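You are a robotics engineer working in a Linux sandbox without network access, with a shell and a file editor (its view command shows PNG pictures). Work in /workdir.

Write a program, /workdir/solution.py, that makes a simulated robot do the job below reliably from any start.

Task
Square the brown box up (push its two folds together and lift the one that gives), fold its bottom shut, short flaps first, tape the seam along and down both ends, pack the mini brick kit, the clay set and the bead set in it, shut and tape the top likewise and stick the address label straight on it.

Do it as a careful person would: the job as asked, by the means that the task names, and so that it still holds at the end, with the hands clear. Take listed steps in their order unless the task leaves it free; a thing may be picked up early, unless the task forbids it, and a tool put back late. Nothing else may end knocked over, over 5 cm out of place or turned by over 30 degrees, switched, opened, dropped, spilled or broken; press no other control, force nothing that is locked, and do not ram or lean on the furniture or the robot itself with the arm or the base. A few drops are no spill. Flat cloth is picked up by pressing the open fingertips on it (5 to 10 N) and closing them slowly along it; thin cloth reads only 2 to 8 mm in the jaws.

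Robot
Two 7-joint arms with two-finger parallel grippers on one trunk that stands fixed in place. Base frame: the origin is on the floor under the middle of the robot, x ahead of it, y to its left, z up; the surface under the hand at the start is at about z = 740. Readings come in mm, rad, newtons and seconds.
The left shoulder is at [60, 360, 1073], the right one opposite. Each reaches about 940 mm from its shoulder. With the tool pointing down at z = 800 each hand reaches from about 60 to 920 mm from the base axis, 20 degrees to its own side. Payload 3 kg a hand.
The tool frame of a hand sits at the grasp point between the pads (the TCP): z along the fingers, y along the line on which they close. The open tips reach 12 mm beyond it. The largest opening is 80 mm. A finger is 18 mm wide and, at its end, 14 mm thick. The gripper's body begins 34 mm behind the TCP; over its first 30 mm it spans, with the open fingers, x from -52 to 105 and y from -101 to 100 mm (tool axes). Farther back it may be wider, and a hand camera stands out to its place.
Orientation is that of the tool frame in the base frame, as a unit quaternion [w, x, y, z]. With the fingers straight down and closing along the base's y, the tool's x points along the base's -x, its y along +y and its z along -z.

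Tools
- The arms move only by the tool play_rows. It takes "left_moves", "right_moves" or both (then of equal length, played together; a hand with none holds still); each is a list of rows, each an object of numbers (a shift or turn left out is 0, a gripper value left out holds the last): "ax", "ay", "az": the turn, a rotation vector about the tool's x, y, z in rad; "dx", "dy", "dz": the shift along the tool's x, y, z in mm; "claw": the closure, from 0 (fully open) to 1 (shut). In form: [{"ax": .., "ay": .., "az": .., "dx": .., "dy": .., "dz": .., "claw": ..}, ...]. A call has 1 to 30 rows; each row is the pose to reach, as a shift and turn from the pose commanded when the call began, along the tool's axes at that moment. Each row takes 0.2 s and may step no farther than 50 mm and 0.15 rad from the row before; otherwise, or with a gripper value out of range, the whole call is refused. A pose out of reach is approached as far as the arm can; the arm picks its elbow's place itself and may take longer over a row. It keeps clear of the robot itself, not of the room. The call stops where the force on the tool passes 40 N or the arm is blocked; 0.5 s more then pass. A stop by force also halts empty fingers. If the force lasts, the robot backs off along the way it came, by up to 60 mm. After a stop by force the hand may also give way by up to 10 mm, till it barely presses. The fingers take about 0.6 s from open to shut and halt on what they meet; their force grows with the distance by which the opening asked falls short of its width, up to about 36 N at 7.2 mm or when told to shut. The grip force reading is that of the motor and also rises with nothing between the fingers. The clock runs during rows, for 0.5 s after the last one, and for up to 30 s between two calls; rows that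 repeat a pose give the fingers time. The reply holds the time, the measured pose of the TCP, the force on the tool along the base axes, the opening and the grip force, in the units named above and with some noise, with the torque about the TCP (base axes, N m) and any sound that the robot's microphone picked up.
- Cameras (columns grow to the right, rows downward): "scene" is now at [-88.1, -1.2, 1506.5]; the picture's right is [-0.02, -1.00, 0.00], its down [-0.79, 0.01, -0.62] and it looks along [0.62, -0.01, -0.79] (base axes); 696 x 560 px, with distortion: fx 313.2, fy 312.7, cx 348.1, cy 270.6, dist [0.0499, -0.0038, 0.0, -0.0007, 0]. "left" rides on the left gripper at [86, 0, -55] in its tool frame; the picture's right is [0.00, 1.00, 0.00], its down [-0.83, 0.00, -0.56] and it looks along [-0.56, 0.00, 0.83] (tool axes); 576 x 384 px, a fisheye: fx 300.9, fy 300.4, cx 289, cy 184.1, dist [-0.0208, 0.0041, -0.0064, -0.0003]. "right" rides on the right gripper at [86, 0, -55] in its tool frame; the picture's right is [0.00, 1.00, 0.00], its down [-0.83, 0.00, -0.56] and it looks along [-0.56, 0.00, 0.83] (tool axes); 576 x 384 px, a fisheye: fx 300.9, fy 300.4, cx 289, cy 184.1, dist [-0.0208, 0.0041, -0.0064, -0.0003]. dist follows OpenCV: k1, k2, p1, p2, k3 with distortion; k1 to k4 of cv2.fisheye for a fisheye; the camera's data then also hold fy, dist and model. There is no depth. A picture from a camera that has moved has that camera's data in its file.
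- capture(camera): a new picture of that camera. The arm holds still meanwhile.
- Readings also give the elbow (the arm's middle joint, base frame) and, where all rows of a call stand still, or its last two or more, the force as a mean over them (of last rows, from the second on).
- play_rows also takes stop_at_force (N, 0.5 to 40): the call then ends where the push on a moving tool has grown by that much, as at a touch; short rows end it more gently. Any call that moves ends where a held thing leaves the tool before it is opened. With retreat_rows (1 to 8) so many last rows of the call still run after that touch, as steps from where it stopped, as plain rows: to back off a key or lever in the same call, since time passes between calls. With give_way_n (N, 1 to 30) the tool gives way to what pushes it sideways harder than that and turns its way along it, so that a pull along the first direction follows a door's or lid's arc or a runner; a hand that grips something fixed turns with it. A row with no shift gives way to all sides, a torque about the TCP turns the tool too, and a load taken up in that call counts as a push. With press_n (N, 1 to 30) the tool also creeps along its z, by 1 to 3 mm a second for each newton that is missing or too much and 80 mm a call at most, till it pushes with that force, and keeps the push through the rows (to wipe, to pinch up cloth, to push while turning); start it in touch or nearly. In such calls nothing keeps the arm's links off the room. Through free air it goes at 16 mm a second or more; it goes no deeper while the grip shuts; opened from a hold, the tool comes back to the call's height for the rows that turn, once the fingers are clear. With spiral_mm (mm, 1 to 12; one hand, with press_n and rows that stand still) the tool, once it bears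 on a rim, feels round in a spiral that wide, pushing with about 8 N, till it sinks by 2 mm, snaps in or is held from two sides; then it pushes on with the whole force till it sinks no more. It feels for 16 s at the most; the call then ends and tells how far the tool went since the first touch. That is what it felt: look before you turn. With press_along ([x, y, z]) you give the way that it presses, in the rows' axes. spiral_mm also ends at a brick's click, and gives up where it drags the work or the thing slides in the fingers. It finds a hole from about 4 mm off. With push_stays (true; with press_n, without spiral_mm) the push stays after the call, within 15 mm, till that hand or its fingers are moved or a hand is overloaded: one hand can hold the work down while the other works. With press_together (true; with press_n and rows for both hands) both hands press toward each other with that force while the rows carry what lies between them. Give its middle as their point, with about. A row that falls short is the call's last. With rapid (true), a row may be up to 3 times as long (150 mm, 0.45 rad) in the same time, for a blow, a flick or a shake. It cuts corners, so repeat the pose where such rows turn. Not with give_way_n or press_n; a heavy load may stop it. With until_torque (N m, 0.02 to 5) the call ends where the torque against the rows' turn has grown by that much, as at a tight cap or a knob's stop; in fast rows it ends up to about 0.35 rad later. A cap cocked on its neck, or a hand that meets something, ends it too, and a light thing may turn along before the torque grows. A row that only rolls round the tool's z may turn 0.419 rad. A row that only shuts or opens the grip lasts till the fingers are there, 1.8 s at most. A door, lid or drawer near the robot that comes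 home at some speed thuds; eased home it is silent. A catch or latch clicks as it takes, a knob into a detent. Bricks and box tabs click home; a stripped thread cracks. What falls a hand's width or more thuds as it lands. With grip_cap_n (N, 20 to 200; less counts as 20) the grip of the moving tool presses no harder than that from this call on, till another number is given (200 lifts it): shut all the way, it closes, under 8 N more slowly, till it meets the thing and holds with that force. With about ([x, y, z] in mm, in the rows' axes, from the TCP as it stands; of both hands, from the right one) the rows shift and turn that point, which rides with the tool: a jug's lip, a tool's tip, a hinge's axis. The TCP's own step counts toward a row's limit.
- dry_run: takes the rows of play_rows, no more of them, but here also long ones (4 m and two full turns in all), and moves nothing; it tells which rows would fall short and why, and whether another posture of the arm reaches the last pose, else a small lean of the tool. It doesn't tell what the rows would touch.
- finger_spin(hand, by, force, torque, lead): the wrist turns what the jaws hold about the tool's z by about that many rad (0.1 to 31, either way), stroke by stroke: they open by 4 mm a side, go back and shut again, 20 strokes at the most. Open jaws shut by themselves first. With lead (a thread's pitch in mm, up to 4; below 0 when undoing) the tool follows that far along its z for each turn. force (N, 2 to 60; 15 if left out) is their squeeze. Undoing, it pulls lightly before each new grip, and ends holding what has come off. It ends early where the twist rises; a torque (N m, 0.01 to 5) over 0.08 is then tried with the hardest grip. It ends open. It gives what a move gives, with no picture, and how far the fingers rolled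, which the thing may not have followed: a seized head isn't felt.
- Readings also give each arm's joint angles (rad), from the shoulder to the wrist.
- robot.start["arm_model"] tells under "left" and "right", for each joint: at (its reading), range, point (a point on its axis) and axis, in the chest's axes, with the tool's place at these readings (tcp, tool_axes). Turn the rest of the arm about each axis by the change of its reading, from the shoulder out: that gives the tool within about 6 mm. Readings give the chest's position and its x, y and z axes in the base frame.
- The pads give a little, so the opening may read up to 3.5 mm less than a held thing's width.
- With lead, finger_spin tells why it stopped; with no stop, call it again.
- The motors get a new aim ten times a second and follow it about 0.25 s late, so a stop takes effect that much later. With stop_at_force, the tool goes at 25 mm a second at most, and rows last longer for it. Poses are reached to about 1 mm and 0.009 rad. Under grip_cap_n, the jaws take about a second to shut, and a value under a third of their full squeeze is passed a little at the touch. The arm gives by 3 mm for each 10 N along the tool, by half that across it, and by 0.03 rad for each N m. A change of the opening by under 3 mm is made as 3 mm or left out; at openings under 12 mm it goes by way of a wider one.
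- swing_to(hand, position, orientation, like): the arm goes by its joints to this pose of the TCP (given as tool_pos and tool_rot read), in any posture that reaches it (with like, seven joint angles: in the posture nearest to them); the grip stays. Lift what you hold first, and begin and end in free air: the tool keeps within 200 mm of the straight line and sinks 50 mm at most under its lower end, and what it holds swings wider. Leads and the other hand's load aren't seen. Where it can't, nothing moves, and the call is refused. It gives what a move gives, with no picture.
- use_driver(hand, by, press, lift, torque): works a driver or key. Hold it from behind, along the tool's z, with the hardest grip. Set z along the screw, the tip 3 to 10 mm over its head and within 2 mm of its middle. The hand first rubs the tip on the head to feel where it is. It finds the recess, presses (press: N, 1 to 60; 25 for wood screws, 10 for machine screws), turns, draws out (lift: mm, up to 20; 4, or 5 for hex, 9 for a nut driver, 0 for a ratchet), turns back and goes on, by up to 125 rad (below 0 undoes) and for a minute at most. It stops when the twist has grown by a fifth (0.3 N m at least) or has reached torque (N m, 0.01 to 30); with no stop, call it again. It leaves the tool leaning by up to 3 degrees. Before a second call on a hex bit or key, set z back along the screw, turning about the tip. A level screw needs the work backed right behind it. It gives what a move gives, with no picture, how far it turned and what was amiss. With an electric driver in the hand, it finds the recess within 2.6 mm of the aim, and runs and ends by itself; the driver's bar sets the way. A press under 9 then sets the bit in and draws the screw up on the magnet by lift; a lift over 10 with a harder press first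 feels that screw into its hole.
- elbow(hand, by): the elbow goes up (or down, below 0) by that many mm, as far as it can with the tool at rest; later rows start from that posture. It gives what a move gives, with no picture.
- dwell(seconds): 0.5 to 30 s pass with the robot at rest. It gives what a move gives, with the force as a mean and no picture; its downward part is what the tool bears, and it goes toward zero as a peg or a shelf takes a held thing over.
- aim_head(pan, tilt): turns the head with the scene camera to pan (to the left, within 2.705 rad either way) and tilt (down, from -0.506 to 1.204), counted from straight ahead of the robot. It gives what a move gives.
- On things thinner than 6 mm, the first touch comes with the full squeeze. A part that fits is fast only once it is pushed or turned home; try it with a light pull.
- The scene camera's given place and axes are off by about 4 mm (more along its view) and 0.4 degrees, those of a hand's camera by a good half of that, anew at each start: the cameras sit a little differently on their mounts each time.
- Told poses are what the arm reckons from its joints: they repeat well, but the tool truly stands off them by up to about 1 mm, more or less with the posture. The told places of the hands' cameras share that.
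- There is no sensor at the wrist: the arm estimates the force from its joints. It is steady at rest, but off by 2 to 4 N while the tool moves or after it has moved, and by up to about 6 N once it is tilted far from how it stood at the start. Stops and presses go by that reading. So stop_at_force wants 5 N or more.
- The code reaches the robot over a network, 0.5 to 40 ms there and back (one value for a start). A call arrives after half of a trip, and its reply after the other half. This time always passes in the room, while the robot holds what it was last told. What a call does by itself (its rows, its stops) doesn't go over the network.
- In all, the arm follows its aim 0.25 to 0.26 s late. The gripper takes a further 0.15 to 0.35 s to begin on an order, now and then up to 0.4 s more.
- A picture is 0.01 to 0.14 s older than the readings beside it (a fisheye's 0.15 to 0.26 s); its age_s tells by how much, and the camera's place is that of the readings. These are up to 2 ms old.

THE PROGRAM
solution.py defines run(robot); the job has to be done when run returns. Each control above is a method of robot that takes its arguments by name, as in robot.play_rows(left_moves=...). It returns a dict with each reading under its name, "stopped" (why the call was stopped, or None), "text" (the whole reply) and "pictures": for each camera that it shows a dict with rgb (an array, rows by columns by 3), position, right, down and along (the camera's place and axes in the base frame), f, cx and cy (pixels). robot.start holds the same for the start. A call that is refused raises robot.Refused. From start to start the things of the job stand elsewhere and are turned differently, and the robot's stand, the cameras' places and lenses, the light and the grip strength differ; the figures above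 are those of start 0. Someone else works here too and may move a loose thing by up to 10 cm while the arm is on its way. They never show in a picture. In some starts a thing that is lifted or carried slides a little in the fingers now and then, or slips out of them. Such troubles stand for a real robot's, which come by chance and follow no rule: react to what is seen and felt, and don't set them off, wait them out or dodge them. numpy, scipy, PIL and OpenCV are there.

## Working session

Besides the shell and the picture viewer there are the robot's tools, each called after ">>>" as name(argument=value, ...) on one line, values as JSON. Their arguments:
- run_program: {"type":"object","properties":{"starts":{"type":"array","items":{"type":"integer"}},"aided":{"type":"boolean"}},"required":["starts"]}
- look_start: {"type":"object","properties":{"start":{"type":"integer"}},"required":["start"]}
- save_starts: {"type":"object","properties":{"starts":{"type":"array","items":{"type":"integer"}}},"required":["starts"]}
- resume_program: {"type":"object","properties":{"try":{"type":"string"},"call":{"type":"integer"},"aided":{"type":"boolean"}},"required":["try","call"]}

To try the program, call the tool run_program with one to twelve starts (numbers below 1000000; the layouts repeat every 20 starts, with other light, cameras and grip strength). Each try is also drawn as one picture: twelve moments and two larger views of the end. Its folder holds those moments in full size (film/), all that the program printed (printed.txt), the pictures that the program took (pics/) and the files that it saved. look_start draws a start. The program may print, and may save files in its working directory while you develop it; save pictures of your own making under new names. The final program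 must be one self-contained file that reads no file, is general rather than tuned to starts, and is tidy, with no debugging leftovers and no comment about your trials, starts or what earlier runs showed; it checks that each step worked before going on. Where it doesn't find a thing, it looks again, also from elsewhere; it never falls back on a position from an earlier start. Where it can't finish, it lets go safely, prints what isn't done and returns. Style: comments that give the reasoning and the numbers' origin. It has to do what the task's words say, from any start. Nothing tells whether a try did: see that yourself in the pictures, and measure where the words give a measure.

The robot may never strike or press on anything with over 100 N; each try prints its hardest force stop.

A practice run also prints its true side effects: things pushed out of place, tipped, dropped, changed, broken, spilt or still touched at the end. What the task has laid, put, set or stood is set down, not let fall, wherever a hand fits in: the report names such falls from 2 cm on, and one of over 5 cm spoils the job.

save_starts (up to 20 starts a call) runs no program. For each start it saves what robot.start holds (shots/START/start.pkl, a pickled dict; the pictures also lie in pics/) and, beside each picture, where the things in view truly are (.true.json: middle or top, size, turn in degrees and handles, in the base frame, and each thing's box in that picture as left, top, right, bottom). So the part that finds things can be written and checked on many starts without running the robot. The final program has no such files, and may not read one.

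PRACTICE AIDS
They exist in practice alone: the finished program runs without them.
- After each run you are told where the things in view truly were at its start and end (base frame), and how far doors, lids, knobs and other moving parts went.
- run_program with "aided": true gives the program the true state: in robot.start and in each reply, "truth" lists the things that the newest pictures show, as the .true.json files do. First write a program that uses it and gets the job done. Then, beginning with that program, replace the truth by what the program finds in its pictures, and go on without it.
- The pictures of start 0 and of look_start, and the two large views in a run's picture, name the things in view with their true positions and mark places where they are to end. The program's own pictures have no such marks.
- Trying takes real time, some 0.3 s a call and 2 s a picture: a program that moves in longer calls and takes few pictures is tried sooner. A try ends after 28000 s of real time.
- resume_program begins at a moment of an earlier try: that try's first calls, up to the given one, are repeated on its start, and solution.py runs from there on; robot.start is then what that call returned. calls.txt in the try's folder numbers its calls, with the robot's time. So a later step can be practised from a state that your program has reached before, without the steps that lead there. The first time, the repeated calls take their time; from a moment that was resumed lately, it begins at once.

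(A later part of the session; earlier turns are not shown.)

```bash
cd /workdir; cat src/8_job*
```

```text
# ---------------------------------------------------------------------------------- the job
GIVE = 0.62  # mm by which the two hands together give way to each newton between them


class Job:
    """The steps of the task.  Each looks again before it touches, and checks what it has done."""

    def __init__(self, robot):
        self.rig = Rig(robot)
        self.flat = Thing("brown box", "brown", [brick((-FLAT_LONG, FLAT_LONG), (-FLAT_WIDE, FLAT_WIDE), (0, 9))])
        self.sets = [set_of(name) for name in SETS]  # those that are not packed yet
        self.gun = Thing("tape gun", "red", GUN_RED, GUN_BODY)
        self.label, self.leaflet = Label(), Leaflet()
        self.box = self.edge = None
        self.unloaded = {}

    @property
    def fixed(self):
        return [thing for thing in (self.gun, self.label, self.leaflet) if thing.place is not None]

    @property
    def plan(self):
        return Planner(self.rig, self.edge, self.gun, self.fixed, self.sets)

    # ------------------------------------------------------------------------------ looking
    def home(self, *hands, shift=(0, 0, 0)):
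        self.rig.enter({hand: [shifted(HOME[hand], shift)] for hand in hands or HANDS}, claw=0)

    def search(self, things):
        """Looks for the things from above, and from other places till they are all found."""
        for shift in ((0, 0, 0), (-90, 70, 40), (90, -70, 40), (60, 130, 0), (-60, -130, 0)):
            self.home(shift=shift)
            views = self.rig.look("scene", *HANDS)
            self.edge = self.edge or table_edge(views[0])
            things = [thing for thing in things if not thing.find(views)]
            if not set(things) - {self.leaflet}:
                return
        raise Trouble(f"the {things[0].name} was not found")

    def survey(self):
        self.rig.call("aim_head", pan=-0.25, tilt=0.95)
        self.search([self.flat, *self.sets, self.gun, self.label, self.leaflet])

    def still_there(self, thing, *cameras):
        """Looks from close by.  Tells whether the thing is near enough to where it was for the hands to go on."""
        before = thing.place
        if not thing.find(self.rig.look(*cameras)):
            self.search([thing])
            return False
        return norm((thing.place - before)[:2]) < 15 and abs(wrap(thing.place[2] - before[2])) < 8

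    def see_box(self, *cameras, loose=5.0):
        """Fits the box to new pictures.  Tells how far it is from where it was taken to be."""
        views, before = self.rig.look(*cameras), self.box
        box, match = before.refit(views, loose=loose)
        for dx, dy in sorted(itertools.product(range(-100, 101, 50), repeat=2), key=norm)[1:]:
            if match > 0.55:
                break
            box, match = max((box, match), before.moved(before.place + (dx, dy, 0)).refit(views, 30, loose),
                             key=lambda pair: pair[1])
        if match < 0.35:
            raise Trouble("the box does not stand as it should")
        self.box = box
        return norm((box.place - before.place) * (1, 1, 2))

    # ------------------------------------------------------------------------------ the sets
    def take(self, thing, onward):
        """Picks a set up with the hand that can also follow onward(grasp).  Gives the hand and its grasp."""
        width = SETS[thing.name][2]
        for _ in range(5):
            others = Obstacles([other for other in self.sets + self.fixed if other is not thing])
            options = []
            for hand, grasp in itertools.product(HANDS, set_grasps(thing)):
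                pose = grasp_at(thing.place, grasp)
                path = [pose, raised(pose, 1010), *onward(grasp)]
                paths = alone(hand, path + [raised(path[-1], Rig.TRAVEL)])
                room = others.room(swept([pose], hand_points(width + 14)))
                options.append((min(self.plan.ease(paths), 0.3) + min(room - 4, 0) / 10, hand, grasp, paths))
            _, hand, grasp, paths = max(options, key=lambda option: option[0])
            self.rig.enter(paths, claw=0)
            self.rig.go({hand: shifted(grasp_at(thing.place, grasp), Z * 75)})
            if not self.still_there(thing, hand):
                continue
            pose = grasp_at(thing.place, grasp)
            try:
                self.rig.go({hand: shifted(pose, Z * 25)}, claw=1 - (width + 14) / 80)
                self.rig.go({hand: pose}, 10)
            except Stopped:
                self.rig.go({hand: shifted(pose, Z * 75)})
                continue
            self.rig.grip(hand, 1)
            self.rig.go({hand: shifted(pose, Z * 20)}, 10)
            if abs(self.rig.opening(hand) - width) < 6:
                return hand, grasp
            self.rig.go({hand: pose}, 10)
            self.rig.grip(hand, 0)
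        raise Trouble(f"the {thing.name} could not be picked up")

    def let_go(self, hand, room):
        """Opens the fingers by `room` mm."""
        self.rig.grip(hand, max(0, 1 - (self.rig.opening(hand) + room) / 80))

    def make_room(self, points):
        """Sets aside the sets that lie among the points."""
        for thing in self.sets:
            if Obstacles([thing]).room(points) < Planner.ROOM:
                place = self.plan.aside(thing, np.vstack([points, self.box_points()]))
                hand, grasp = self.take(thing, lambda grasp: [grasp_at(place, grasp)])
                start, pose = self.rig.aim[hand], grasp_at(place, grasp)
                self.rig.move({hand: [raised(start, 875), raised(pose, 875), shifted(pose, Z * 12)]}, 25)
                self.rig.go({hand: shifted(pose, Z * 0.5)}, 5)
                self.let_go(hand, 14)
                self.rig.go({hand: shifted(pose, Z * 75)})
                thing.place = place

    def box_points(self):
        return edge_points(self.box.parts() if self.box else placed(self.flat.shape, self.flat.place), 20)

    def splay(self):
        rig = self.rig
        self.approach(lambda: both(splay(self.box)), 0.5)
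        poses = splay(self.box)
        rig.move(both(poses[:3]), 25)
        rig.move(both(poses[3:]), 7)
        self.box.flaps[6:] = -87

    def pack_set(self):
        rig, thing = self.rig, self.sets[0]

        def lowered(grasp, height):
            """The hand over the box, turned whichever way round is nearer to how it picks the set up."""
            return min((into_box(self.box, thing.name, end, height) for end in (1, -1)),
                       key=lambda pose: round(-pose[1][:, 0] @ grasp_at(thing.place, grasp)[1][:, 0], 1))

        self.see_box("scene", *HANDS)
        hand, grasp = self.take(thing, lambda grasp: [lowered(grasp, 190), lowered(grasp, 0)])
        width = rig.opening(hand)

        def over(height):
            return {hand: lowered(grasp, height)}

        rig.move({hand: [raised(rig.aim[hand], 1010), raised(over(0)[hand], 1010)]}, 35)
        rig.go(over(75), 25)
        rig.go(over(12), 15)
        rig.feel(over, lambda: rig.force(hand)[2], 5, np.arange(9, -7, -2.0))
        if rig.opening(hand) < width - 6:
            raise Trouble(f"the {thing.name} slipped out of the fingers")
        self.let_go(hand, 9)
        rig.go(over(110), 25)
        self.sets.remove(thing)

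    # ------------------------------------------------------------------------------ squaring
    def slide(self, goal):
        """Slides the flat box under the fingertips of both hands."""
        rig, place = self.rig, self.flat.place
        rig.enter(both([on_flat(place, 100), on_flat(place, 0), on_flat(goal, 0)]), claw=0.2)
        rig.go(on_flat(place, 100))
        if not self.still_there(self.flat, "scene", *HANDS):
            return
        place = self.flat.place
        rig.go(on_flat(place, 12), 30)
        height = rig.feel(lambda height: on_flat(place, height), lambda: min(rig.force(hand)[2] for hand in HANDS),
                          7, np.arange(6, -9, -1.5))
        if height is not None:
            rig.move(both([on_flat(place + (goal - place) * share, height) for share in (0.25, 0.5, 0.75, 1)]), 8)
            self.flat.place = goal
        rig.go(on_flat(self.flat.place, 100), 25)
        self.still_there(self.flat, "scene", *HANDS)

    def reach_folds(self):
        """Brings the hands over the two folds, after making room for them."""
        for _ in range(6):
            place = self.plan.flat_place(self.flat.place)
            self.make_room(Planner.flat_points(place))
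            if norm(place - self.flat.place) > 1:
                self.slide(place)
                continue
            self.rig.enter(opening_up(place), claw=0.4)
            self.rig.go(folds(place, squeeze=-16, height=100))
            if self.still_there(self.flat, "scene", *HANDS):
                return
        raise Trouble("there is no room to square the box")

    def squeeze(self, u):
        """The force with which the hands press toward each other."""
        return (self.rig.force("left") - self.rig.force("right")) @ u / 2

    def open_up(self):
        """Pushes the folds together and lifts the right one, till the box stands open."""
        rig, place = self.rig, self.flat.place
        u = heading(place[2])
        for force in (24, 30, 33):
            rig.move(both([folds(place, squeeze=-16, height=height) for height in (20, 0)]), 25)
            free = self.squeeze(u)
            overlap = rig.feel(lambda overlap: folds(place, squeeze=overlap), lambda: self.squeeze(u), 8, np.arange(-2, 21, 3.0))
            if overlap is None:
                raise Trouble("the hands did not meet the box's folds")
            touch = overlap - GIVE * (self.squeeze(u) - free)
            rig.go(folds(place, 7, touch + GIVE * 10), 6)
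            rig.go(folds(place, 7, touch + GIVE * force), 4)  # the walls part at 13 to 24 N
            rig.move(both([folds(place, 14, touch + GIVE * 17), folds(place, 21, touch + GIVE * 10)]), 7)
            # A box that has only tilted is 6 mm longer than one that has opened, which adds 10 N.
            if self.squeeze(u) - free < 15:
                break
            rig.move(both([folds(place, squeeze=touch + 3), folds(place, squeeze=-16)]), 8)
        else:
            raise Trouble("the box's folds did not give")
        rig.move(both([folds(place, angle, touch + np.interp(angle, (21, 45), (6, 1.5))) for angle in range(28, OPEN_ANGLE + 1, 5)]), 10)
        self.box = opened(place)

    def set_creases(self):
        """Shears the box well past square, so that its creases spring back to square and no farther."""
        rig, box = self.rig, self.box
        way = overfold(box)
        rig.go({"right": shifted(way[0], Z * 12)}, 8)
        rise = rig.feel(lambda rise: {"right": shifted(way[0], Z * rise)}, lambda: rig.force("right")[2], 8,
                        np.arange(8, -9, -2.0)) or 0
        away = shifted(rig.aim["left"], box.u * 20 + Z * 30)
        rig.move({"left": [away, (away[0] + box.u * 90 + Z * 240, away[1])]}, 35)
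        way = [shifted(pose, Z * rise) for pose in way]
        rig.move({"right": way}, 7)
        rig.call("dwell", seconds=6)
        rig.move({"right": way[:1:-1]}, 9)
        rig.move({"right": [shifted(way[2], Z * 10 - box.u * 12), shifted(way[2], Z * 130 - box.u * 30)]}, 25)
        self.see_box("scene", *HANDS)

    # ------------------------------------------------------------------------------ turning the box
    def approach(self, paths, claw):
        """Brings the hands to the start of paths(), and again if the box is then seen to have been moved."""
        for _ in range(4):
            planned = paths()
            self.make_room(sweep(planned))
            self.rig.enter(planned, claw)
            self.rig.go({hand: path[0] for hand, path in planned.items()})
            if self.see_box("scene", *HANDS) < 20:
                return
        raise Trouble("the box keeps moving")

    def carry(self, planned):
        """Takes the box by its end walls and sets it down as planned."""
        rig = self.rig

        def way():
            return Carry(self.box, planned.goal, planned.roll)

        self.make_room(Planner.carry_points(planned))
        self.approach(lambda: way().whole(), Carry.CLAW)
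        carry = way()
        rig.move(both(carry.arrive()), 25)
        gap = rig.feel(lambda gap: carry.hands(0, gap), lambda: self.squeeze(carry.box.u), 8, np.arange(4, -12, -1.5))
        if gap is None:
            raise Trouble("the hands did not meet the box's ends")
        rig.go(carry.hands(0, gap, height=carry.LIFT), 20)
        rig.move(both(carry.travel(gap)), 25)
        rise = rig.feel(lambda rise: carry.hands(1, gap, rise), lambda: sum(rig.force(hand)[2] for hand in HANDS), 6,
                        np.arange(6, -9, -2.0))
        rise = (rise or 0) + 1
        rig.move(both([carry.hands(1, 3, rise), carry.hands(1, 12, rise)]), 4)
        rig.move(both(carry.leave()[1:]), 30)
        self.box = self.box.moved(carry.goal.place, carry.goal.tilt)
        self.see_box("scene", *HANDS)

    def turn_bottom_up(self):
        self.carry(self.plan.to_bottom_work(self.box))

    def lay_down(self):
        self.carry(self.plan.to_side(self.box))

    def stand_up(self):
        self.carry(self.plan.to_upright(self.box))

    def bring_near(self):
        """Draws the upright box to its work place by one flap."""
        rig, goal = self.rig, self.plan.top_work(self.box)

        def way(hand, end):
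            boxes = [self.box.moved(self.box.place + (goal.place - self.box.place) * share) for share in np.linspace(0, 1, 5)]
            return alone(hand, [pinch_flap(self.box, hand, end, 70)] + [pinch_flap(box, hand, end) for box in boxes])

        hand, end = max(itertools.product(HANDS, (1, -1)), key=lambda grip: self.plan.ease(way(*grip)))
        self.make_room(self.plan.work_points(goal))
        self.approach(lambda: way(hand, end), 0.3)
        path = way(hand, end)[hand]
        rig.move({hand: path[:2]}, 20)
        rig.grip(hand, 1)
        rig.move({hand: path[2:]}, 10)
        rig.grip(hand, 0.5)
        rig.go({hand: shifted(path[-1], Z * 70)}, 25)
        self.box = self.box.moved(goal.place)

    # ------------------------------------------------------------------------------ the flaps
    def fold_short_flaps(self):
        """Folds both short flaps in as far as there is room under them, so that they stay down."""
        rig, empty = self.rig, self.box.tilt == 180
        track = SHORT_TRACK + (DEEP_TRACK if empty else [(34, -16)])
        self.approach(lambda: both(short_flaps(self.box, track)), 0)
        poses = short_flaps(self.box, track)
        rig.move(both(poses[:2]), 25)
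        rig.move(both(poses[2:]), 6)
        rig.call("dwell", seconds=1.5)
        rig.move(both(poses[:6:-1] + short_flaps(self.box, [(35, 0), (35, 60)])), 12)
        self.box.flaps[self.box.upper][:2] = 95 if empty else 67

    def hold_down(self, hand, pose, force, first=-3.0):
        """Lowers a hand toward pose(0) till it presses with that force.  It has to get there, within 5 mm."""
        rig, depth = self.rig, first
        while depth < 12:
            rig.go({hand: pose(depth)})
            missing = force - (rig.force(hand)[2] - self.unloaded[hand])
            if missing < 1.5:
                break
            depth += np.clip(0.25 * missing, 1, 2.5)  # the arm gives by about 0.25 mm a newton
        if abs(rig.pose(hand)[0][2] - pose(0)[0][2]) > 5:
            raise Trouble("the flaps do not lie flat")
        return depth

    def unload(self, *hands):
        """Notes what the hands' force readings are in free air."""
        self.unloaded.update({hand: self.rig.force(hand)[2] for hand in hands})

    def press_far_flap(self):
        self.hold_down("right", lambda depth: far_flap(self.box, [(46, 2 - depth)])[0], 16)

    def fold_bottom_long_flaps(self):
        rig = self.rig
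        self.home("right")
        rig.enter(taping(self.box, self.gun.place, near_way(self.box)), 0, hands=["left"])
        self.approach(lambda: far_way(self.box), {"left": 0, "right": 0.7})
        way = far_way(self.box)
        rig.move({hand: path[:2] for hand, path in way.items()}, 25)
        self.unload(*HANDS)
        rig.move({hand: path[2:] for hand, path in way.items()}, 6)
        self.press_far_flap()
        self.take_over(near_way(self.box)[len(LONG_TRACK):])

    def fold_top_long_flaps(self):
        rig = self.rig
        self.approach(lambda: far_way(self.box), {"left": 0, "right": 0.7})
        box, way = self.box, far_way(self.box)
        rig.go({"left": way["left"][1]}, 8)
        rig.move({"right": way["right"][:3]}, 30)
        self.unload("right")
        rig.move({"right": way["right"][3:]}, 8)
        self.press_far_flap()
        rig.go({"left": over_short_flaps(box, 110)}, 20)
        way = near_way(box)
        rig.enter(taping(box, self.gun.place, way), 0, hands=["left"])
        rig.move({"left": way[:2]}, 30)
        self.unload("left")
        self.take_over(way[2:])

    def take_over(self, way):
        """The left hand brings the near flap down and takes the far one over from the right hand."""
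        rig, box = self.rig, self.box
        rig.move({"left": way}, 8)
        depth = self.hold_down("left", lambda depth: near_flap(box, 90, depth), 15)
        rig.go({"right": shifted(rig.aim["right"], Z * 45 + box.v * 25)}, 12)
        self.hold_down("left", lambda depth: near_flap(box, 90, depth), 19, depth)
        box.flaps[box.upper] = 90
        # The box may have crept a few mm.  Now that it is held, whatever shows of it only refines its place.
        self.box = box.refit(rig.look("scene", *HANDS), spread=4.0, loose=1.0)[0]

    # ------------------------------------------------------------------------------ taping
    def fetch_gun(self):
        rig = self.rig
        for _ in range(5):
            rig.enter(taping(self.box, self.gun.place), 0.2, hands=["right"], staying=["left"])
            rig.go({"right": shifted(grasp_at(self.gun.place, PLAIN_GRASP), Z * 110)})
            before = self.gun.place
            if not self.gun.find(rig.look("right")):
                rig.go({"right": raised(rig.aim["right"], rig.TRAVEL)})
                self.gun.find(rig.look("right", "scene"))
                continue
            if norm(self.gun.place - before) > 15:
                continue
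            pose = grasp_at(self.gun.place, PLAIN_GRASP)
            rig.go({"right": shifted(pose, Z * 40)})
            rig.go({"right": pose}, 15)
            rig.grip("right", 1)
            if abs(rig.opening("right") - 22) < 4:
                return
            rig.grip("right", 0.2)
        raise Trouble("the tape gun could not be picked up")

    def roller(self, along, up, facing, pitch, depth):
        """The gun's roller on the point (along, up) of a face, the hand aimed `depth` mm past it.

        `facing` is the way the face looks: 0 toward +u, 90 up, 180 toward -u.
        """
        normal = self.box.u * cosd(facing) + Z * sind(facing)
        return {"right": shifted(gun_pose(self.box, PLAIN_GRASP, along, up, pitch), normal * (ROLLER_RADIUS - depth))}

    def roller_push(self, facing):
        return (self.rig.force("right") - self.rest) @ (self.box.u * cosd(facing) + Z * sind(facing))

    def roll(self, stations, facing, start, force=7):
        """Feels for a face from the depth `start` on, then rolls through stations (along, up, pitch) with 7 N.

        The hand gives by 0.25 mm a newton, and by 1.1 mm more when the push is across the 190 mm long gun.
        """
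        rig, depth = self.rig, start

        def give(pitch):
            return 0.25 + 1.1 * cosd(pitch + facing - 80) ** 2

        along, up, pitch = stations[0]
        for _ in range(14):
            rig.go(self.roller(along, up, facing, pitch, depth), 9)
            if self.roller_push(facing) > 5.5:
                break
            depth += max(1.2, 2 * give(pitch))
        else:
            raise Trouble("the tape gun did not meet the box")
        touch = depth - give(pitch) * self.roller_push(facing)
        for along, up, pitch in stations:
            depth = touch + force * give(pitch)
            rig.go(self.roller(along, up, facing, pitch, depth), 9)
            touch += np.clip((force - self.roller_push(facing)) * give(pitch) * 0.5, -2, 1.2)
        return touch

    def start_tape(self):
        """Lays the tape up the first end and far enough along the seam to hold the flaps."""
        rig = self.rig
        rig.move({"right": taping(self.box, self.gun.place)["right"][2:4]}, 40)
        rig.move(both([self.roller(-HALF_LONG, -55, 0, 92, depth) for depth in (-30, -10)]), 25)
        self.rest = rig.force("right")
        touch = self.roll([(-HALF_LONG, up, 92) for up in (-55, -42, -29, -16, -4)], 0, -6)
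        # Pressed round the corner, the roller would catch on the ends of the long flaps.
        rig.move(both([self.roller(-HALF_LONG, -3, 0, 92, touch)]
                      + [self.roller(touch - HALF_LONG, 0, facing, 92 - facing / 4, -1) for facing in (10, 35, 62, 90)]), 6)
        self.touch = self.roll([(along, 0, 68) for along in (-117, -110, -103, -96)], 90, -0.5, 10)

    def make_way(self):
        """The tape holds the flaps now, so the left hand moves off the seam and only keeps the box in place."""
        rig, box = self.rig, self.box
        rig.move({"left": [shifted(rig.aim["left"], Z * 16), beside_seam(box, 18), beside_seam(box, 8)]}, 12)
        self.unload("left")
        self.hold_down("left", lambda depth: beside_seam(box, -depth), 16)

    def finish_tape(self):
        rig = self.rig
        touch = self.roll([(along, 0, np.interp(along, (-96, 118), (68, 40))) for along in np.linspace(-96, 118, 13)],
                          90, self.touch + 2, 9)
        rig.move(both([self.roller(HALF_LONG, -touch, facing, 40 - (facing - 90) / 6, -depth)
                       for facing, depth in ((90, 0), (115, 1), (145, 3), (180, 4))] + [self.roller(HALF_LONG, -10, 180, 25, -4)]), 6)
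        self.rest = rig.force("right")
        self.touch = self.roll([(HALF_LONG, up, 25) for up in (-10, -22, -34, -46, -58)], 180, -2)

    def cut_tape(self):
        rig, box = self.rig, self.box
        rig.sounds = ""
        for pitch in range(30, 66, 5):
            rig.go(self.roller(HALF_LONG, -58, 180, pitch, self.touch + 4))
            if "snap" in rig.sounds or self.roller_push(180) > 12:
                break
        rig.go(self.roller(HALF_LONG, -58, 180, pitch, -40), 12)
        rig.go({"right": gun_pose(box, PLAIN_GRASP, 180, 80, 55)}, 30)

    def return_gun(self):
        rig = self.rig
        pose = grasp_at(self.gun.place, PLAIN_GRASP)
        rig.go({"left": beside_seam(self.box, 60)}, 15)
        rig.move({"right": [raised(pose, rig.aim["right"][0][2]), shifted(pose, Z * 15)]}, 40)
        rig.feel(lambda height: {"right": shifted(pose, Z * height)}, lambda: rig.force("right")[2], 5,
                 np.arange(6, -5, -2.0))
        rig.grip("right", 0.2)
        rig.go({"right": shifted(pose, Z * 110)}, 30)

    def steps(self):
        def tape(end):
            return [("pick up the tape gun", self.fetch_gun),
                    (f"tape the {end}'s first end", self.start_tape), ("make way for the tape gun", self.make_way),
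                    (f"tape the {end}'s seam", self.finish_tape), ("cut the tape", self.cut_tape),
                    ("put the tape gun back", self.return_gun)]

        return [("find the things", self.survey), ("reach the box's folds", self.reach_folds),
                ("open the box up", self.open_up), ("square the box", self.set_creases),
                ("turn its bottom up", self.turn_bottom_up), ("fold the bottom's short flaps", self.fold_short_flaps),
                ("fold the bottom's long flaps", self.fold_bottom_long_flaps), *tape("bottom"),
                ("lay the box down", self.lay_down), ("stand the box up", self.stand_up),
                ("draw the box near", self.bring_near), ("open the top wide", self.splay),
                *[(f"pack the {name}", self.pack_set) for name in SETS],
                ("fold the top's short flaps", self.fold_short_flaps),
                ("fold the top's long flaps", self.fold_top_long_flaps), *tape("top")]
```

```bash
cd /workdir; cat dev/build.py dev/harness.py dev/mock.py dev/t5.py dev/dbg.py dev/x2.py dev/lg.sh
```

```text
"""build.py [stop=K] [from=runs/NNN_startN:K] [extra=file] [final]"""
import sys,glob,pickle,base64,os
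a=dict((x.split('=')+[''])[:2] for x in sys.argv[1:])
s='\n\n'.join(open(f).read().rstrip('\n')+'\n' for f in sorted(glob.glob('/workdir/src/[1-9]_*.py')))
if 'final' not in a:
    res=None
    if 'from' in a:
        d,k=a['from'].split(':'); d=d if d.startswith('runs') else 'runs/'+d
        m=pickle.load(open(f'/workdir/{d}/marks.pkl','rb'))[int(k)]; res=base64.b64encode(m).decode(); print('resume',d,'call',pickle.loads(m)['n'])
    s+=open('/workdir/dev/harness.py').read()+f"RESUME={res!r}\nSTOP={a.get('stop',99)}\n"
    if 'extra' in a: s+=open(a['extra']).read()
compile(s,'solution.py','exec'); open('/workdir/solution.py','w').write(s); os.system('date +%T')


# ================================================================================== DEV HARNESS
import pickle, base64, time, traceback, sys, builtins
np.set_printoptions(suppress=True, precision=1, linewidth=220)
LOG = open('log.txt', 'w')
def log(*a):
    LOG.write(' '.join(str(x) for x in a).replace('np.float64', '') + '\n'); LOG.flush()
class Proxy:
    def __init__(s, robot, n, T):
        s.r = robot; s.n = n; s.T = T; s.Refused = robot.Refused; s.start = dict(robot.start); s.note(s.start); s.clock = s.start.get('clock', 0); s.last = s.start
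    def note(s, r):
        for t in r.get('truth') or []: s.T[t['name']] = t
    def __getattr__(s, name):
        f = getattr(s.r, name)
        def g(**k):
            fr = sys._getframe(1); where = []
            while fr:
                if fr.f_code.co_name not in ('call', 'g', '<lambda>', 'run', '<module>', 'move', 'go') and fr.f_locals.get('self').__class__.__name__ in ('Job', 'Rig'): where.append(fr.f_code.co_name)
                fr = fr.f_back
            try: r = f(**k)
            except s.r.Refused as e:
                log('   REFUSED', name, e); raise
            s.n += 1; s.note(r)
            if name == 'capture': log(f'  #{s.n} capture', k['camera']); return r
            s.clock = r['clock']; s.last = r
            o = f"  #{s.n} {r['clock']:.0f}s {where[0] if where else ''}{'' if name == 'play_rows' else ' ' + name}"
            for h in HANDS:
                if h + '_moves' in k or k.get('hand') == h or norm(r[h + '_ft_force']) > 6:
                    o += f" {h[0].upper()}{np.round(r[h + '_tool_pos']).astype(int)} F{np.round(r[h + '_ft_force']).astype(int)} w{r[h + '_grip_width']:.0f}"
                    if norm(r[h + '_wrist_torque']) > .45: o += f" T{np.array(r[h + '_wrist_torque'])}"
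            (cl, rl), (cr, rr) = (s.arms[h].balls(np.array([r[h + '_joint angles']])) for h in HANDS); d = cdist(cl[0], cr[0]) - rl[:, None] - rr
            bad = r['stopped'] or 'out of reach' in r['text']
            if d.min() < 40 or bad: o += f" gap{d.min():.0f}{tuple(int(x) for x in np.unravel_index(d.argmin(), d.shape))}"
            if bad or name == 'swing_to': o += ''.join(f" q{h[0]}{np.array(r[h + '_joint angles'])}" for h in HANDS if bad or h == k['hand'])
            if r['stopped']: o += ' STOP ' + str(r['stopped'])
            for line in r['text'].splitlines():
                if line.startswith('heard') or 'out of reach' in line: o += ' | ' + line[:420]
            log(o + ' ' + s.brief())
            return r
        return g
    def brief(s):
        if 'brown box left wall' not in s.T: return ''
        T = s.T; o = f"box{np.round(T['brown box']['centre']).astype(int)} y{T['brown box']['yaw']:.0f} w{T['brown box left wall']['now']:.0f} "
        for end in ('bottom', 'top'):
            o += end[0] + ','.join(f"{T[k]['now']:.0f}" if k in T else '?' for k in (f'brown box {w} {end} flap' for w in ('left', 'right', 'back', 'front'))) + ' '
        o = o.replace('  ', ' ')
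        if o == getattr(s, 'said', None): return ''
        s.said = o; return o
    def box_place(s):
        T = s.T
        if not all(f'brown box {w} wall' in T for w in ('back',)): return None
        a, b = np.array(T['brown box']['centre']), np.array(T['brown box back wall']['centre'])
        return np.r_[(a + b) / 2, T['brown box']['yaw'], T['brown box']['tilt']]
TRUE_NAMES = {'brown box': 'brown box', 'brick kit': 'mini brick kit', 'tape gun': 'red tape gun', 'leaflet': 'box leaflet'}
def true_place(k, g):
    c = vec(*g['centre'][:2], g['yaw'])
    if k == 'brown box': c[:2] += 85 * heading(c[2])[:2]; c[2] += 180
    if k == 'box leaflet': c[2] += 90; c[:2] -= 92 * heading(c[2])[:2]
    if k == 'address label': c[2] += 270
    return c
RECORD = open('record.pkl', 'wb')
def record(*a): pickle.dump(a, RECORD); RECORD.flush()
def instrument(P):
    v0 = View.__init__
    def init(self, pic, balls, cast=None):
        v0(self, pic, balls, cast); self.n = P.n; record('view', P.n, {k: v for k, v in pic.items() if k != 'rgb'}, balls, cast)
    View.__init__ = init
    f0 = Thing.find
    def find(self, views):
        record('find', self.name, self.place, [v.n for v in views], dict(P.T))
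        t = time.process_time(); ok = f0(self, views); k = TRUE_NAMES.get(self.name, self.name); o = f'  find {self.name}: {self.place if ok else "NO"} ({time.process_time() - t:.1f}s)'
        if ok and k in P.T:
            e = self.place - true_place(k, P.T[k]); e[2] = wrap(e[2], 180); o += f' err {e}'
        log(o); return ok
    Thing.find = find
    r0 = Box.refit
    def refit(self, views, *a, **k):
        record('refit', freeze(self), [v.n for v in views], a, k, dict(P.T))
        box, match = r0(self, views, *a, **k)
        log(f'  refit {self.place} -> {box.place} skew {box.skew:.1f} flaps {box.flaps.round()} match {match:.2f} true {P.box_place()}'); return box, match
    Box.refit = refit
def run(robot):
    state = pickle.loads(base64.b64decode(RESUME)) if RESUME else None
    P = Proxy(robot, state['n'] if state else 0, state['T'] if state else {})
    if state:
        P.start.update({k: v for k, v in state['last'].items() if k not in P.start}); P.start['arm_model'] = state['arm_model']
    job = Job(P); P.arms = job.rig.arms; instrument(P)
    if state:
        job.__dict__.update(thaw(state['job'])); job.rig.aim, job.rig.casts, job.rig.first = state['aim'], state['casts'], state['first']
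    steps = job.steps(); marks = {}; k = (state["k"] if state else 0) - 1
    for k in range(state['k'] if state else 0, min(len(steps), STOP)):
        what, step = steps[k]; t = time.process_time()
        log(f'== {k} {what} (call {P.n}, {P.clock:.0f}s)')
        marks[k] = pickle.dumps(dict(k=k, n=P.n, T=P.T, job=freeze({a: b for a, b in job.__dict__.items() if a != 'rig'}), aim=job.rig.aim, casts=job.rig.casts, first=job.rig.first,
                                     arm_model=P.start['arm_model'], last={a: b for a, b in P.last.items() if a not in ('pictures', 'truth')}))
        pickle.dump(marks, open('marks.pkl', 'wb'))
        try: step()
        except Exception as e:
            log(traceback.format_exc()); builtins.print(f'FAILED at {k} {what}: {e!r}'); break
        log(f'   cpu {time.process_time() - t:.1f}')
    else:
        k += 1
        marks[k] = pickle.dumps(dict(k=k, n=P.n, T=P.T, job=freeze({a: b for a, b in job.__dict__.items() if a != 'rig'}), aim=job.rig.aim, casts=job.rig.casts, first=job.rig.first,
                                     arm_model=P.start['arm_model'], last={a: b for a, b in P.last.items() if a not in ('pictures', 'truth')}))
        pickle.dump(marks, open('marks.pkl', 'wb')); builtins.print(f'reached {k} at {P.clock:.0f}s')
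    if 'after' in globals(): after(job, P)
    log(f'== end (call {P.n}, {P.clock:.0f}s)')
def freeze(o):
    if isinstance(o, dict): return {k: freeze(v) for k, v in o.items()}
    if isinstance(o, list): return [freeze(v) for v in o]
    if type(o).__name__ in ('Thing', 'Label', 'Leaflet', 'Box'): return {'__class__': type(o).__name__, **o.__dict__}
    return o
def thaw(o):
    if isinstance(o, list): return [thaw(v) for v in o]
    if isinstance(o, dict) and '__class__' in o:
        if o['__class__'] == 'Box': return Box(o['place'], o['tilt'], o['flaps'], o['skew'])
        n = o['name']
        t = Label() if o['__class__'] == 'Label' else Leaflet() if o['__class__'] == 'Leaflet' else set_of(n) if n in SETS else Thing(n, o['colour'], o['shape'], o['body'])
        t.place = o['place']; return t
    if isinstance(o, dict): return {k: thaw(v) for k, v in o.items()}
    return o
exec(open('/workdir/dev/core.py').read())
import time
def layout(n):
    n%=20; T=truths(n); L=pickle.load(open('/workdir/dev/layouts.pkl','rb'))[n]; out={'edge':(L[1][0][0],X.copy())}
    extra={6:{'red tape gun':dict(centre=[429,-596],yaw=10)},15:{'red tape gun':dict(centre=[429,-496],yaw=10)}}
    T.update(extra.get(n,{}))
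    for k in('brown box','mini brick kit','clay set','bead set','address label','red tape gun','box leaflet'):
        if k in T: out[k]=true_place(k,T[k])
        else: out[k]=None
    return out
def true_place(k,g):
    c=vec(*g['centre'][:2],g['yaw'])
    if k=='brown box': c[:2]+=85*heading(c[2])[:2]; c[2]+=180
    if k=='box leaflet': c[2]+=90; c[:2]-=92*heading(c[2])[:2]
    if k=='address label': c[2]+=270
    return c
def q2R(q): return Rotation.from_quat([q[1],q[2],q[3],q[0]]).as_matrix()
class Mock:
    class Refused(Exception): pass
    def __init__(s,n):
        s.start=pickle.load(open(f'/workdir/shots/{n%20}/start.pkl','rb')); s.arms={h:Arm(s.start,h) for h in HANDS}
        s.q={h:np.array([s.start[h+'_joint angles']]) for h in HANDS}; s.cmd={h:(np.array(s.start[h+'_tool_pos']),q2R(s.start[h+'_tool_rot'])) for h in HANDS}
        s.w={h:80. for h in HANDS}; s.t=0; s.calls=0; s.swings=0; s.gap=999; s.room=9
    def reply(s,text=''):
        s.calls+=1; r=dict(stopped=None,text=text,clock=round(s.t,1))
        for h in HANDS:
            p,R,_,_=s.arms[h].forward(s.q[h]); x,y,z,w=Rotation.from_matrix(R[0]).as_quat()
            r.update({h+'_tool_pos':p[0].tolist(),h+'_tool_rot':[w,x,y,z],h+'_ft_force':[0,0,0],h+'_wrist_torque':[0,0,0],h+'_grip_width':s.w[h],h+'_joint angles':s.q[h][0].tolist()})
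        return r
    def play_rows(s,**kw):
        rows={h:kw[h+'_moves'] for h in HANDS if h+'_moves' in kw}; base=dict(s.cmd); s.t+=.5
        assert len({len(r) for r in rows.values()})==1
        for i in range(len(next(iter(rows.values())))):
            s.t+=.2
            for h in rows:
                r=rows[h][i]; p=base[h][0]+base[h][1]@[r['dx'],r['dy'],r['dz']]; R=base[h][1]@Rotation.from_rotvec([r['ax'],r['ay'],r['az']]).as_matrix()
                assert norm(p-s.cmd[h][0])<50 and norm(rotvec(R.T@s.cmd[h][1]))<.15
                s.cmd[h]=(p,R)
                if 'claw' in r: assert 0<=r['claw']<=1; s.w[h]=80*(1-r['claw'])
                for _ in range(5): s.q[h],miss=s.arms[h].approach(s.q[h],(p,R))
                a=s.arms[h]; s.room=min(s.room,np.minimum(s.q[h]-a.low,a.high-s.q[h]).min())
                if miss[0]>.01: return s.reply(f'{h} out of reach {s.q[h]}')
            (cl,rl),(cr,rr)=(s.arms[h].balls(s.q[h]) for h in HANDS); d=cdist(cl[0],cr[0])-rl[:,None]-rr
            if d.min()<s.gap:
                s.gap=d.min(); f=sys._getframe(); st=[]
                while f: 
                    if f.f_code.co_filename.endswith(('8_job.py',)): st.append(f'{f.f_code.co_name}:{f.f_lineno}')
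                    f=f.f_back
                s.where=f"{st} row {i} balls {[int(x) for x in np.unravel_index(d.argmin(),d.shape)]} L{s.cmd['left'][0].round()} {s.q['left'][0]} R{s.cmd['right'][0].round()} {s.q['right'][0]}"
        return s.reply()
    def swing_to(s,hand,position,orientation,like):
        s.q[hand]=np.array([like]); s.cmd[hand]=(np.array(position),q2R(orientation)); s.t+=3; s.swings+=1; return s.reply()
    def dwell(s,seconds): s.t+=seconds; return s.reply()
    def aim_head(s,**k): return s.reply()
exec(open('/workdir/dev/t3.py').read().split("if __name__")[0])
import traceback
def mockrun(n):
    L,th=world(n); M=Mock(n); J=Job(M); rig=J.rig
    real={'brown box':L['brown box'],'brick kit':th['mini brick kit'].place,'clay set':th['clay set'].place,'bead set':th['bead set'].place,'tape gun':th['red tape gun'].place,'address label':th['address label'].place,'leaflet':th['box leaflet'].place}
    def find(s,views):
        if s.place is None: s.place=np.array(real[s.name],float)
        return True
    Box.refit=lambda s,*a,**k:(s,1); Thing.find=find; rig.look=lambda *c:[None]*len(c); J.edge=(vec(L['edge'][0],0,TABLE),X); J.see_box=lambda *a,**k:0
    def feel(poses,push,goal,depths):
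        d=depths[len(depths)//3]; rig.go(poses(d)); M.t+=.7*len(depths)//3; return d
    rig.feel=feel; J.hold_down=lambda h,p,f,first=0:rig.go({h:p(0)})
    J.roller_push=lambda f:7
    g0=rig.grip
    def grip(h,c):
        g0(h,c)
        if c==1: f=sys._getframe(1); M.w[h]=f.f_locals.get('width',22); rig.reply=M.reply()
    rig.grip=grip
    o=f'{n:2d}'; t0=time.time(); s0=J.slide; a0=J.take
    def slide(g): nonlocal o; o+=f' slide{(g-J.flat.place).round()}'; s0(g)
    def take(t,w):
        nonlocal o; r=a0(t,w); room=Obstacles([x for x in J.sets+J.fixed if x is not t]).room(swept([grasp_at(t.place,r[1])],hand_points(SETS[t.name][2]+14))); o+=f" {t.name[:2]}{r[0][0].upper()}"+(f'(room {room:.0f})' if room<5 else ''); return r
    J.slide=slide; J.take=take
    for k,(_,st) in enumerate(J.steps()):
        M.gap=999; M.room=9; sw=M.swings
        try: st()
        except Trouble as e: o+=f' FAIL {k} {st.__name__}: {e} line {traceback.extract_tb(e.__traceback__)[-2].lineno}'; break
        if M.gap<30: o+=f' gap{k}={M.gap:.0f}'+(f' {M.where}\n' if os.environ.get('V') else '')
        if M.room<.06: o+=f' lim{k}={M.room:.2f}'
        if st.__name__ in('turn_bottom_up','bring_near','lay_down'): o+=f' {J.box.place.astype(int)}'
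    print(o,f'| sim {M.t:.0f}s swings {M.swings} cpu {time.time()-t0:.0f}',flush=True)
if __name__=='__main__':
    for n in eval(sys.argv[1]): mockrun(n)
src=open('/workdir/dev/t5.py').read().rsplit("if __name__",1)[0]
exec(src)
e0=Rig.enter
def enter(s,paths,claw=None,hands=HANDS,staying=()):
    try: return e0(s,paths,claw,hands,staying)
    except Trouble:
        above={h for h in hands if h in paths}
        print('enter fail',{h:[p[0].round() for p in v][:6] for h,v in paths.items()},{h:(s.aim[h][0].round(),s.joints(h).round(1)) for h in HANDS})
        print([round(c[0],2) for c in s.choices(paths,above,staying)[:5]],{h:round(s.choices({h:paths[h]})[0][0],2) for h in paths})
        raise
Rig.enter=enter
for n in eval(sys.argv[1]): mockrun(n)
def lookat(eye,target,x=None):
    z=unit(target-eye); y=unit(np.cross(z,Z)); d=np.cross(z,y)
    C=np.column_stack([-y,-d,z]); M=np.column_stack([[0,1,0],unit([-.83,0,-.56]),unit([-.56,0,.83])])
    R=C@M.T; return eye-R@vec(86,0,-55),R
def after(job,P):
    rig=job.rig; box=job.box
    try:
        rig.look('scene')
        if rig.opening('right')>40 and rig.force('left')[2]<8:
            job.home(); rig.look('scene')
            lf=job.leaflet.place; t=vec(lf[0]+25,lf[1]-90,TABLE+55); l=vec(*job.label.place[:2],815)+heading(job.label.place[2])*40
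            pr=lookat(t+vec(-130,0,190),t); pl=lookat(l+vec(-130,60,100),l); log(pr,pl)
            rig.enter({'left':[pl],'right':[pr]},0); rig.go({'left':pl,'right':pr}); rig.look('left','right')
    except Exception as e: log(traceback.format_exc())
#!/bin/bash
# lg.sh run fromstep [tostep]
awk -v a="== $2 " -v b="== ${3:-999} " 'index($0,a)==1{p=1} index($0,b)==1{p=0} p' /workdir/runs/$1/log.txt | grep -v -E "capture|^  File|^    |Traceback|cpu" | sed 's/STOP.*/STOP/; s/  */ /g; s/\[ /[/g' | cut -c1-${W:-170}
```

```bash
cd /workdir; ls runs; ls runs/031_start7 runs/030_start7 | head -60; ls shots | head -30; cat shots/7/pics/*scene*.true.json | head -150
```

```text
002_start1
003_start7
004_start7
005_start7
006_start7
007_start7
008_start7
009_start7
010_start7
011_start7
012_start7
013_start7
014_start7
015_start7
016_start7
017_start7
018_start7
019_start7
020_start14
020_start15
020_start3
020_start4
020_start6
021_start0
021_start2
021_start7
022_start7
023_start7
024_start0
024_start7
025_start7
026_start7
027_start7
028_start7
029_start7
030_start7
031_start7
runs/030_start7:
calls.txt
film
film.png
log.txt
marks.pkl
pics
printed.txt
record.pkl
solution.py

runs/031_start7:
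calls.txt
film
film.png
log.txt
marks.pkl
pics
printed.txt
record.pkl
solution.py
0
1
10
11
12
13
14
15
16
17
18
19
2
3
4
5
6
7
8
9
{"time_s": 0.0, "things": [{"name": "brown box", "centre": [470.0, -155.0, 742.0], "size": [240.0, 101.0, 4.0], "yaw": -90.0, "tilt": 0, "foot_top_z": [740.0, 743.0]}, {"name": "mini brick kit", "centre": [314.0, 197.0, 760.0], "size": [170.0, 56.0, 40.0], "yaw": 87.0, "tilt": 0, "foot_top_z": [740.0, 780.0], "box": [232, 307, 305, 336]}, {"name": "brown box inside", "top": [425.0, -155.0, 828.0], "size": [228.0, 158.0], "yaw": -90.0}, {"name": "clay set", "centre": [426.0, 196.0, 760.0], "size": [150.0, 52.0, 40.0], "yaw": -67.0, "tilt": 0, "foot_top_z": [740.0, 780.0], "box": [245, 266, 305, 305]}, {"name": "bead set", "centre": [692.0, -53.0, 757.0], "size": [130.0, 40.0, 34.0], "yaw": 8.0, "tilt": 0, "foot_top_z": [740.0, 774.0], "box": [352, 202, 371, 237]}, {"name": "address label", "centre": [570.0, 120.0, 815.0], "size": [76.0, 114.0, 0.0], "yaw": -90.0, "tilt": 0, "foot_top_z": [814.0, 816.0], "box": [290, 220, 318, 249]}, {"name": "label feeder", "centre": [596.0, 120.0, 777.0], "size": [120.0, 118.0, 75.0], "yaw": -90.0, "tilt": 0, "foot_top_z": [740.0, 815.0], "box": [283, 215, 327, 256]}, {"name": "brown box back top flap", "centre": [564.0, -325.0, 752.0], "handles": [[599.0, -325.0, 752.0]], "moves": "turns", "axis": [0.0, 1.0, 0.0], "pivot": [521.0, -325.0, 752.0], "now": 0.0, "shut_open": [90.0, 0.0], "box": [411, 238, 493, 259]}, {"name": "brown box front top flap", "centre": [564.0, -155.0, 742.0], "handles": [[599.0, -155.0, 742.0]], "moves": "turns", "axis": [0.0, -1.0, 0.0], "pivot": [521.0, -155.0, 742.0], "now": 0.0, "shut_open": [90.0, 0.0], "box": [357, 241, 414, 260]}, {"name": "brown box left top flap", "centre":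 [560.0, -120.0, 749.0], "handles": [[595.0, -120.0, 749.0]], "moves": "turns", "axis": [0.0, 1.0, -0.03], "pivot": [517.0, -120.0, 749.0], "now": 0.0, "shut_open": [90.0, 0.0], "box": [357, 239, 413, 263]}, {"name": "brown box back wall", "centre": [470.0, -325.0, 752.0], "moves": "turns", "axis": [-1.0, 0.0, 0.0], "pivot": [470.0, -445.0, 750.0], "now": 178.0, "shut_open": [90.0, 0.0], "box": [413, 259, 505, 288]}, {"name": "brown box left wall", "centre": [470.0, -120.0, 749.0], "moves": "turns", "axis": [-1.0, 0.0, 0.0], "pivot": [470.0, -205.0, 750.0], "now": 2.0, "shut_open": [90.0, 0.0], "box": [357, 261, 418, 289]}, {"name": "brown box back bottom flap", "centre": [376.0, -325.0, 752.0], "handles": [[342.0, -364.0, 752.0]], "moves": "turns", "axis": [0.0, -1.0, 0.0], "pivot": [419.0, -325.0, 752.0], "now": 0.0, "shut_open": [90.0, 0.0], "box": [419, 287, 513, 316]}, {"name": "brown box front bottom flap", "centre": [376.0, -155.0, 742.0], "handles": [[341.0, -116.0, 742.0]], "moves": "turns", "axis": [0.0, 1.0, 0.0], "pivot": [419.0, -155.0, 742.0], "now": 0.0, "shut_open": [90.0, 0.0], "box": [359, 290, 448, 317]}, {"name": "brown box left bottom flap", "centre": [380.0, -120.0, 749.0], "handles": [[345.0, -147.0, 750.0]], "moves": "turns", "axis": [0.0, -1.0, 0.03], "pivot": [423.0, -120.0, 749.0], "now": 0.0, "shut_open": [90.0, 0.0], "box": [359, 287, 421, 315]}, {"name": "box leaflet", "centre": [869.0, -260.0, 873.0], "size": [420.0, 193.0, 265.0], "yaw": -90.0, "tilt": 0, "foot_top_z": [740.0, 1005.0], "box": [358, 107, 488, 206]}]}
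```

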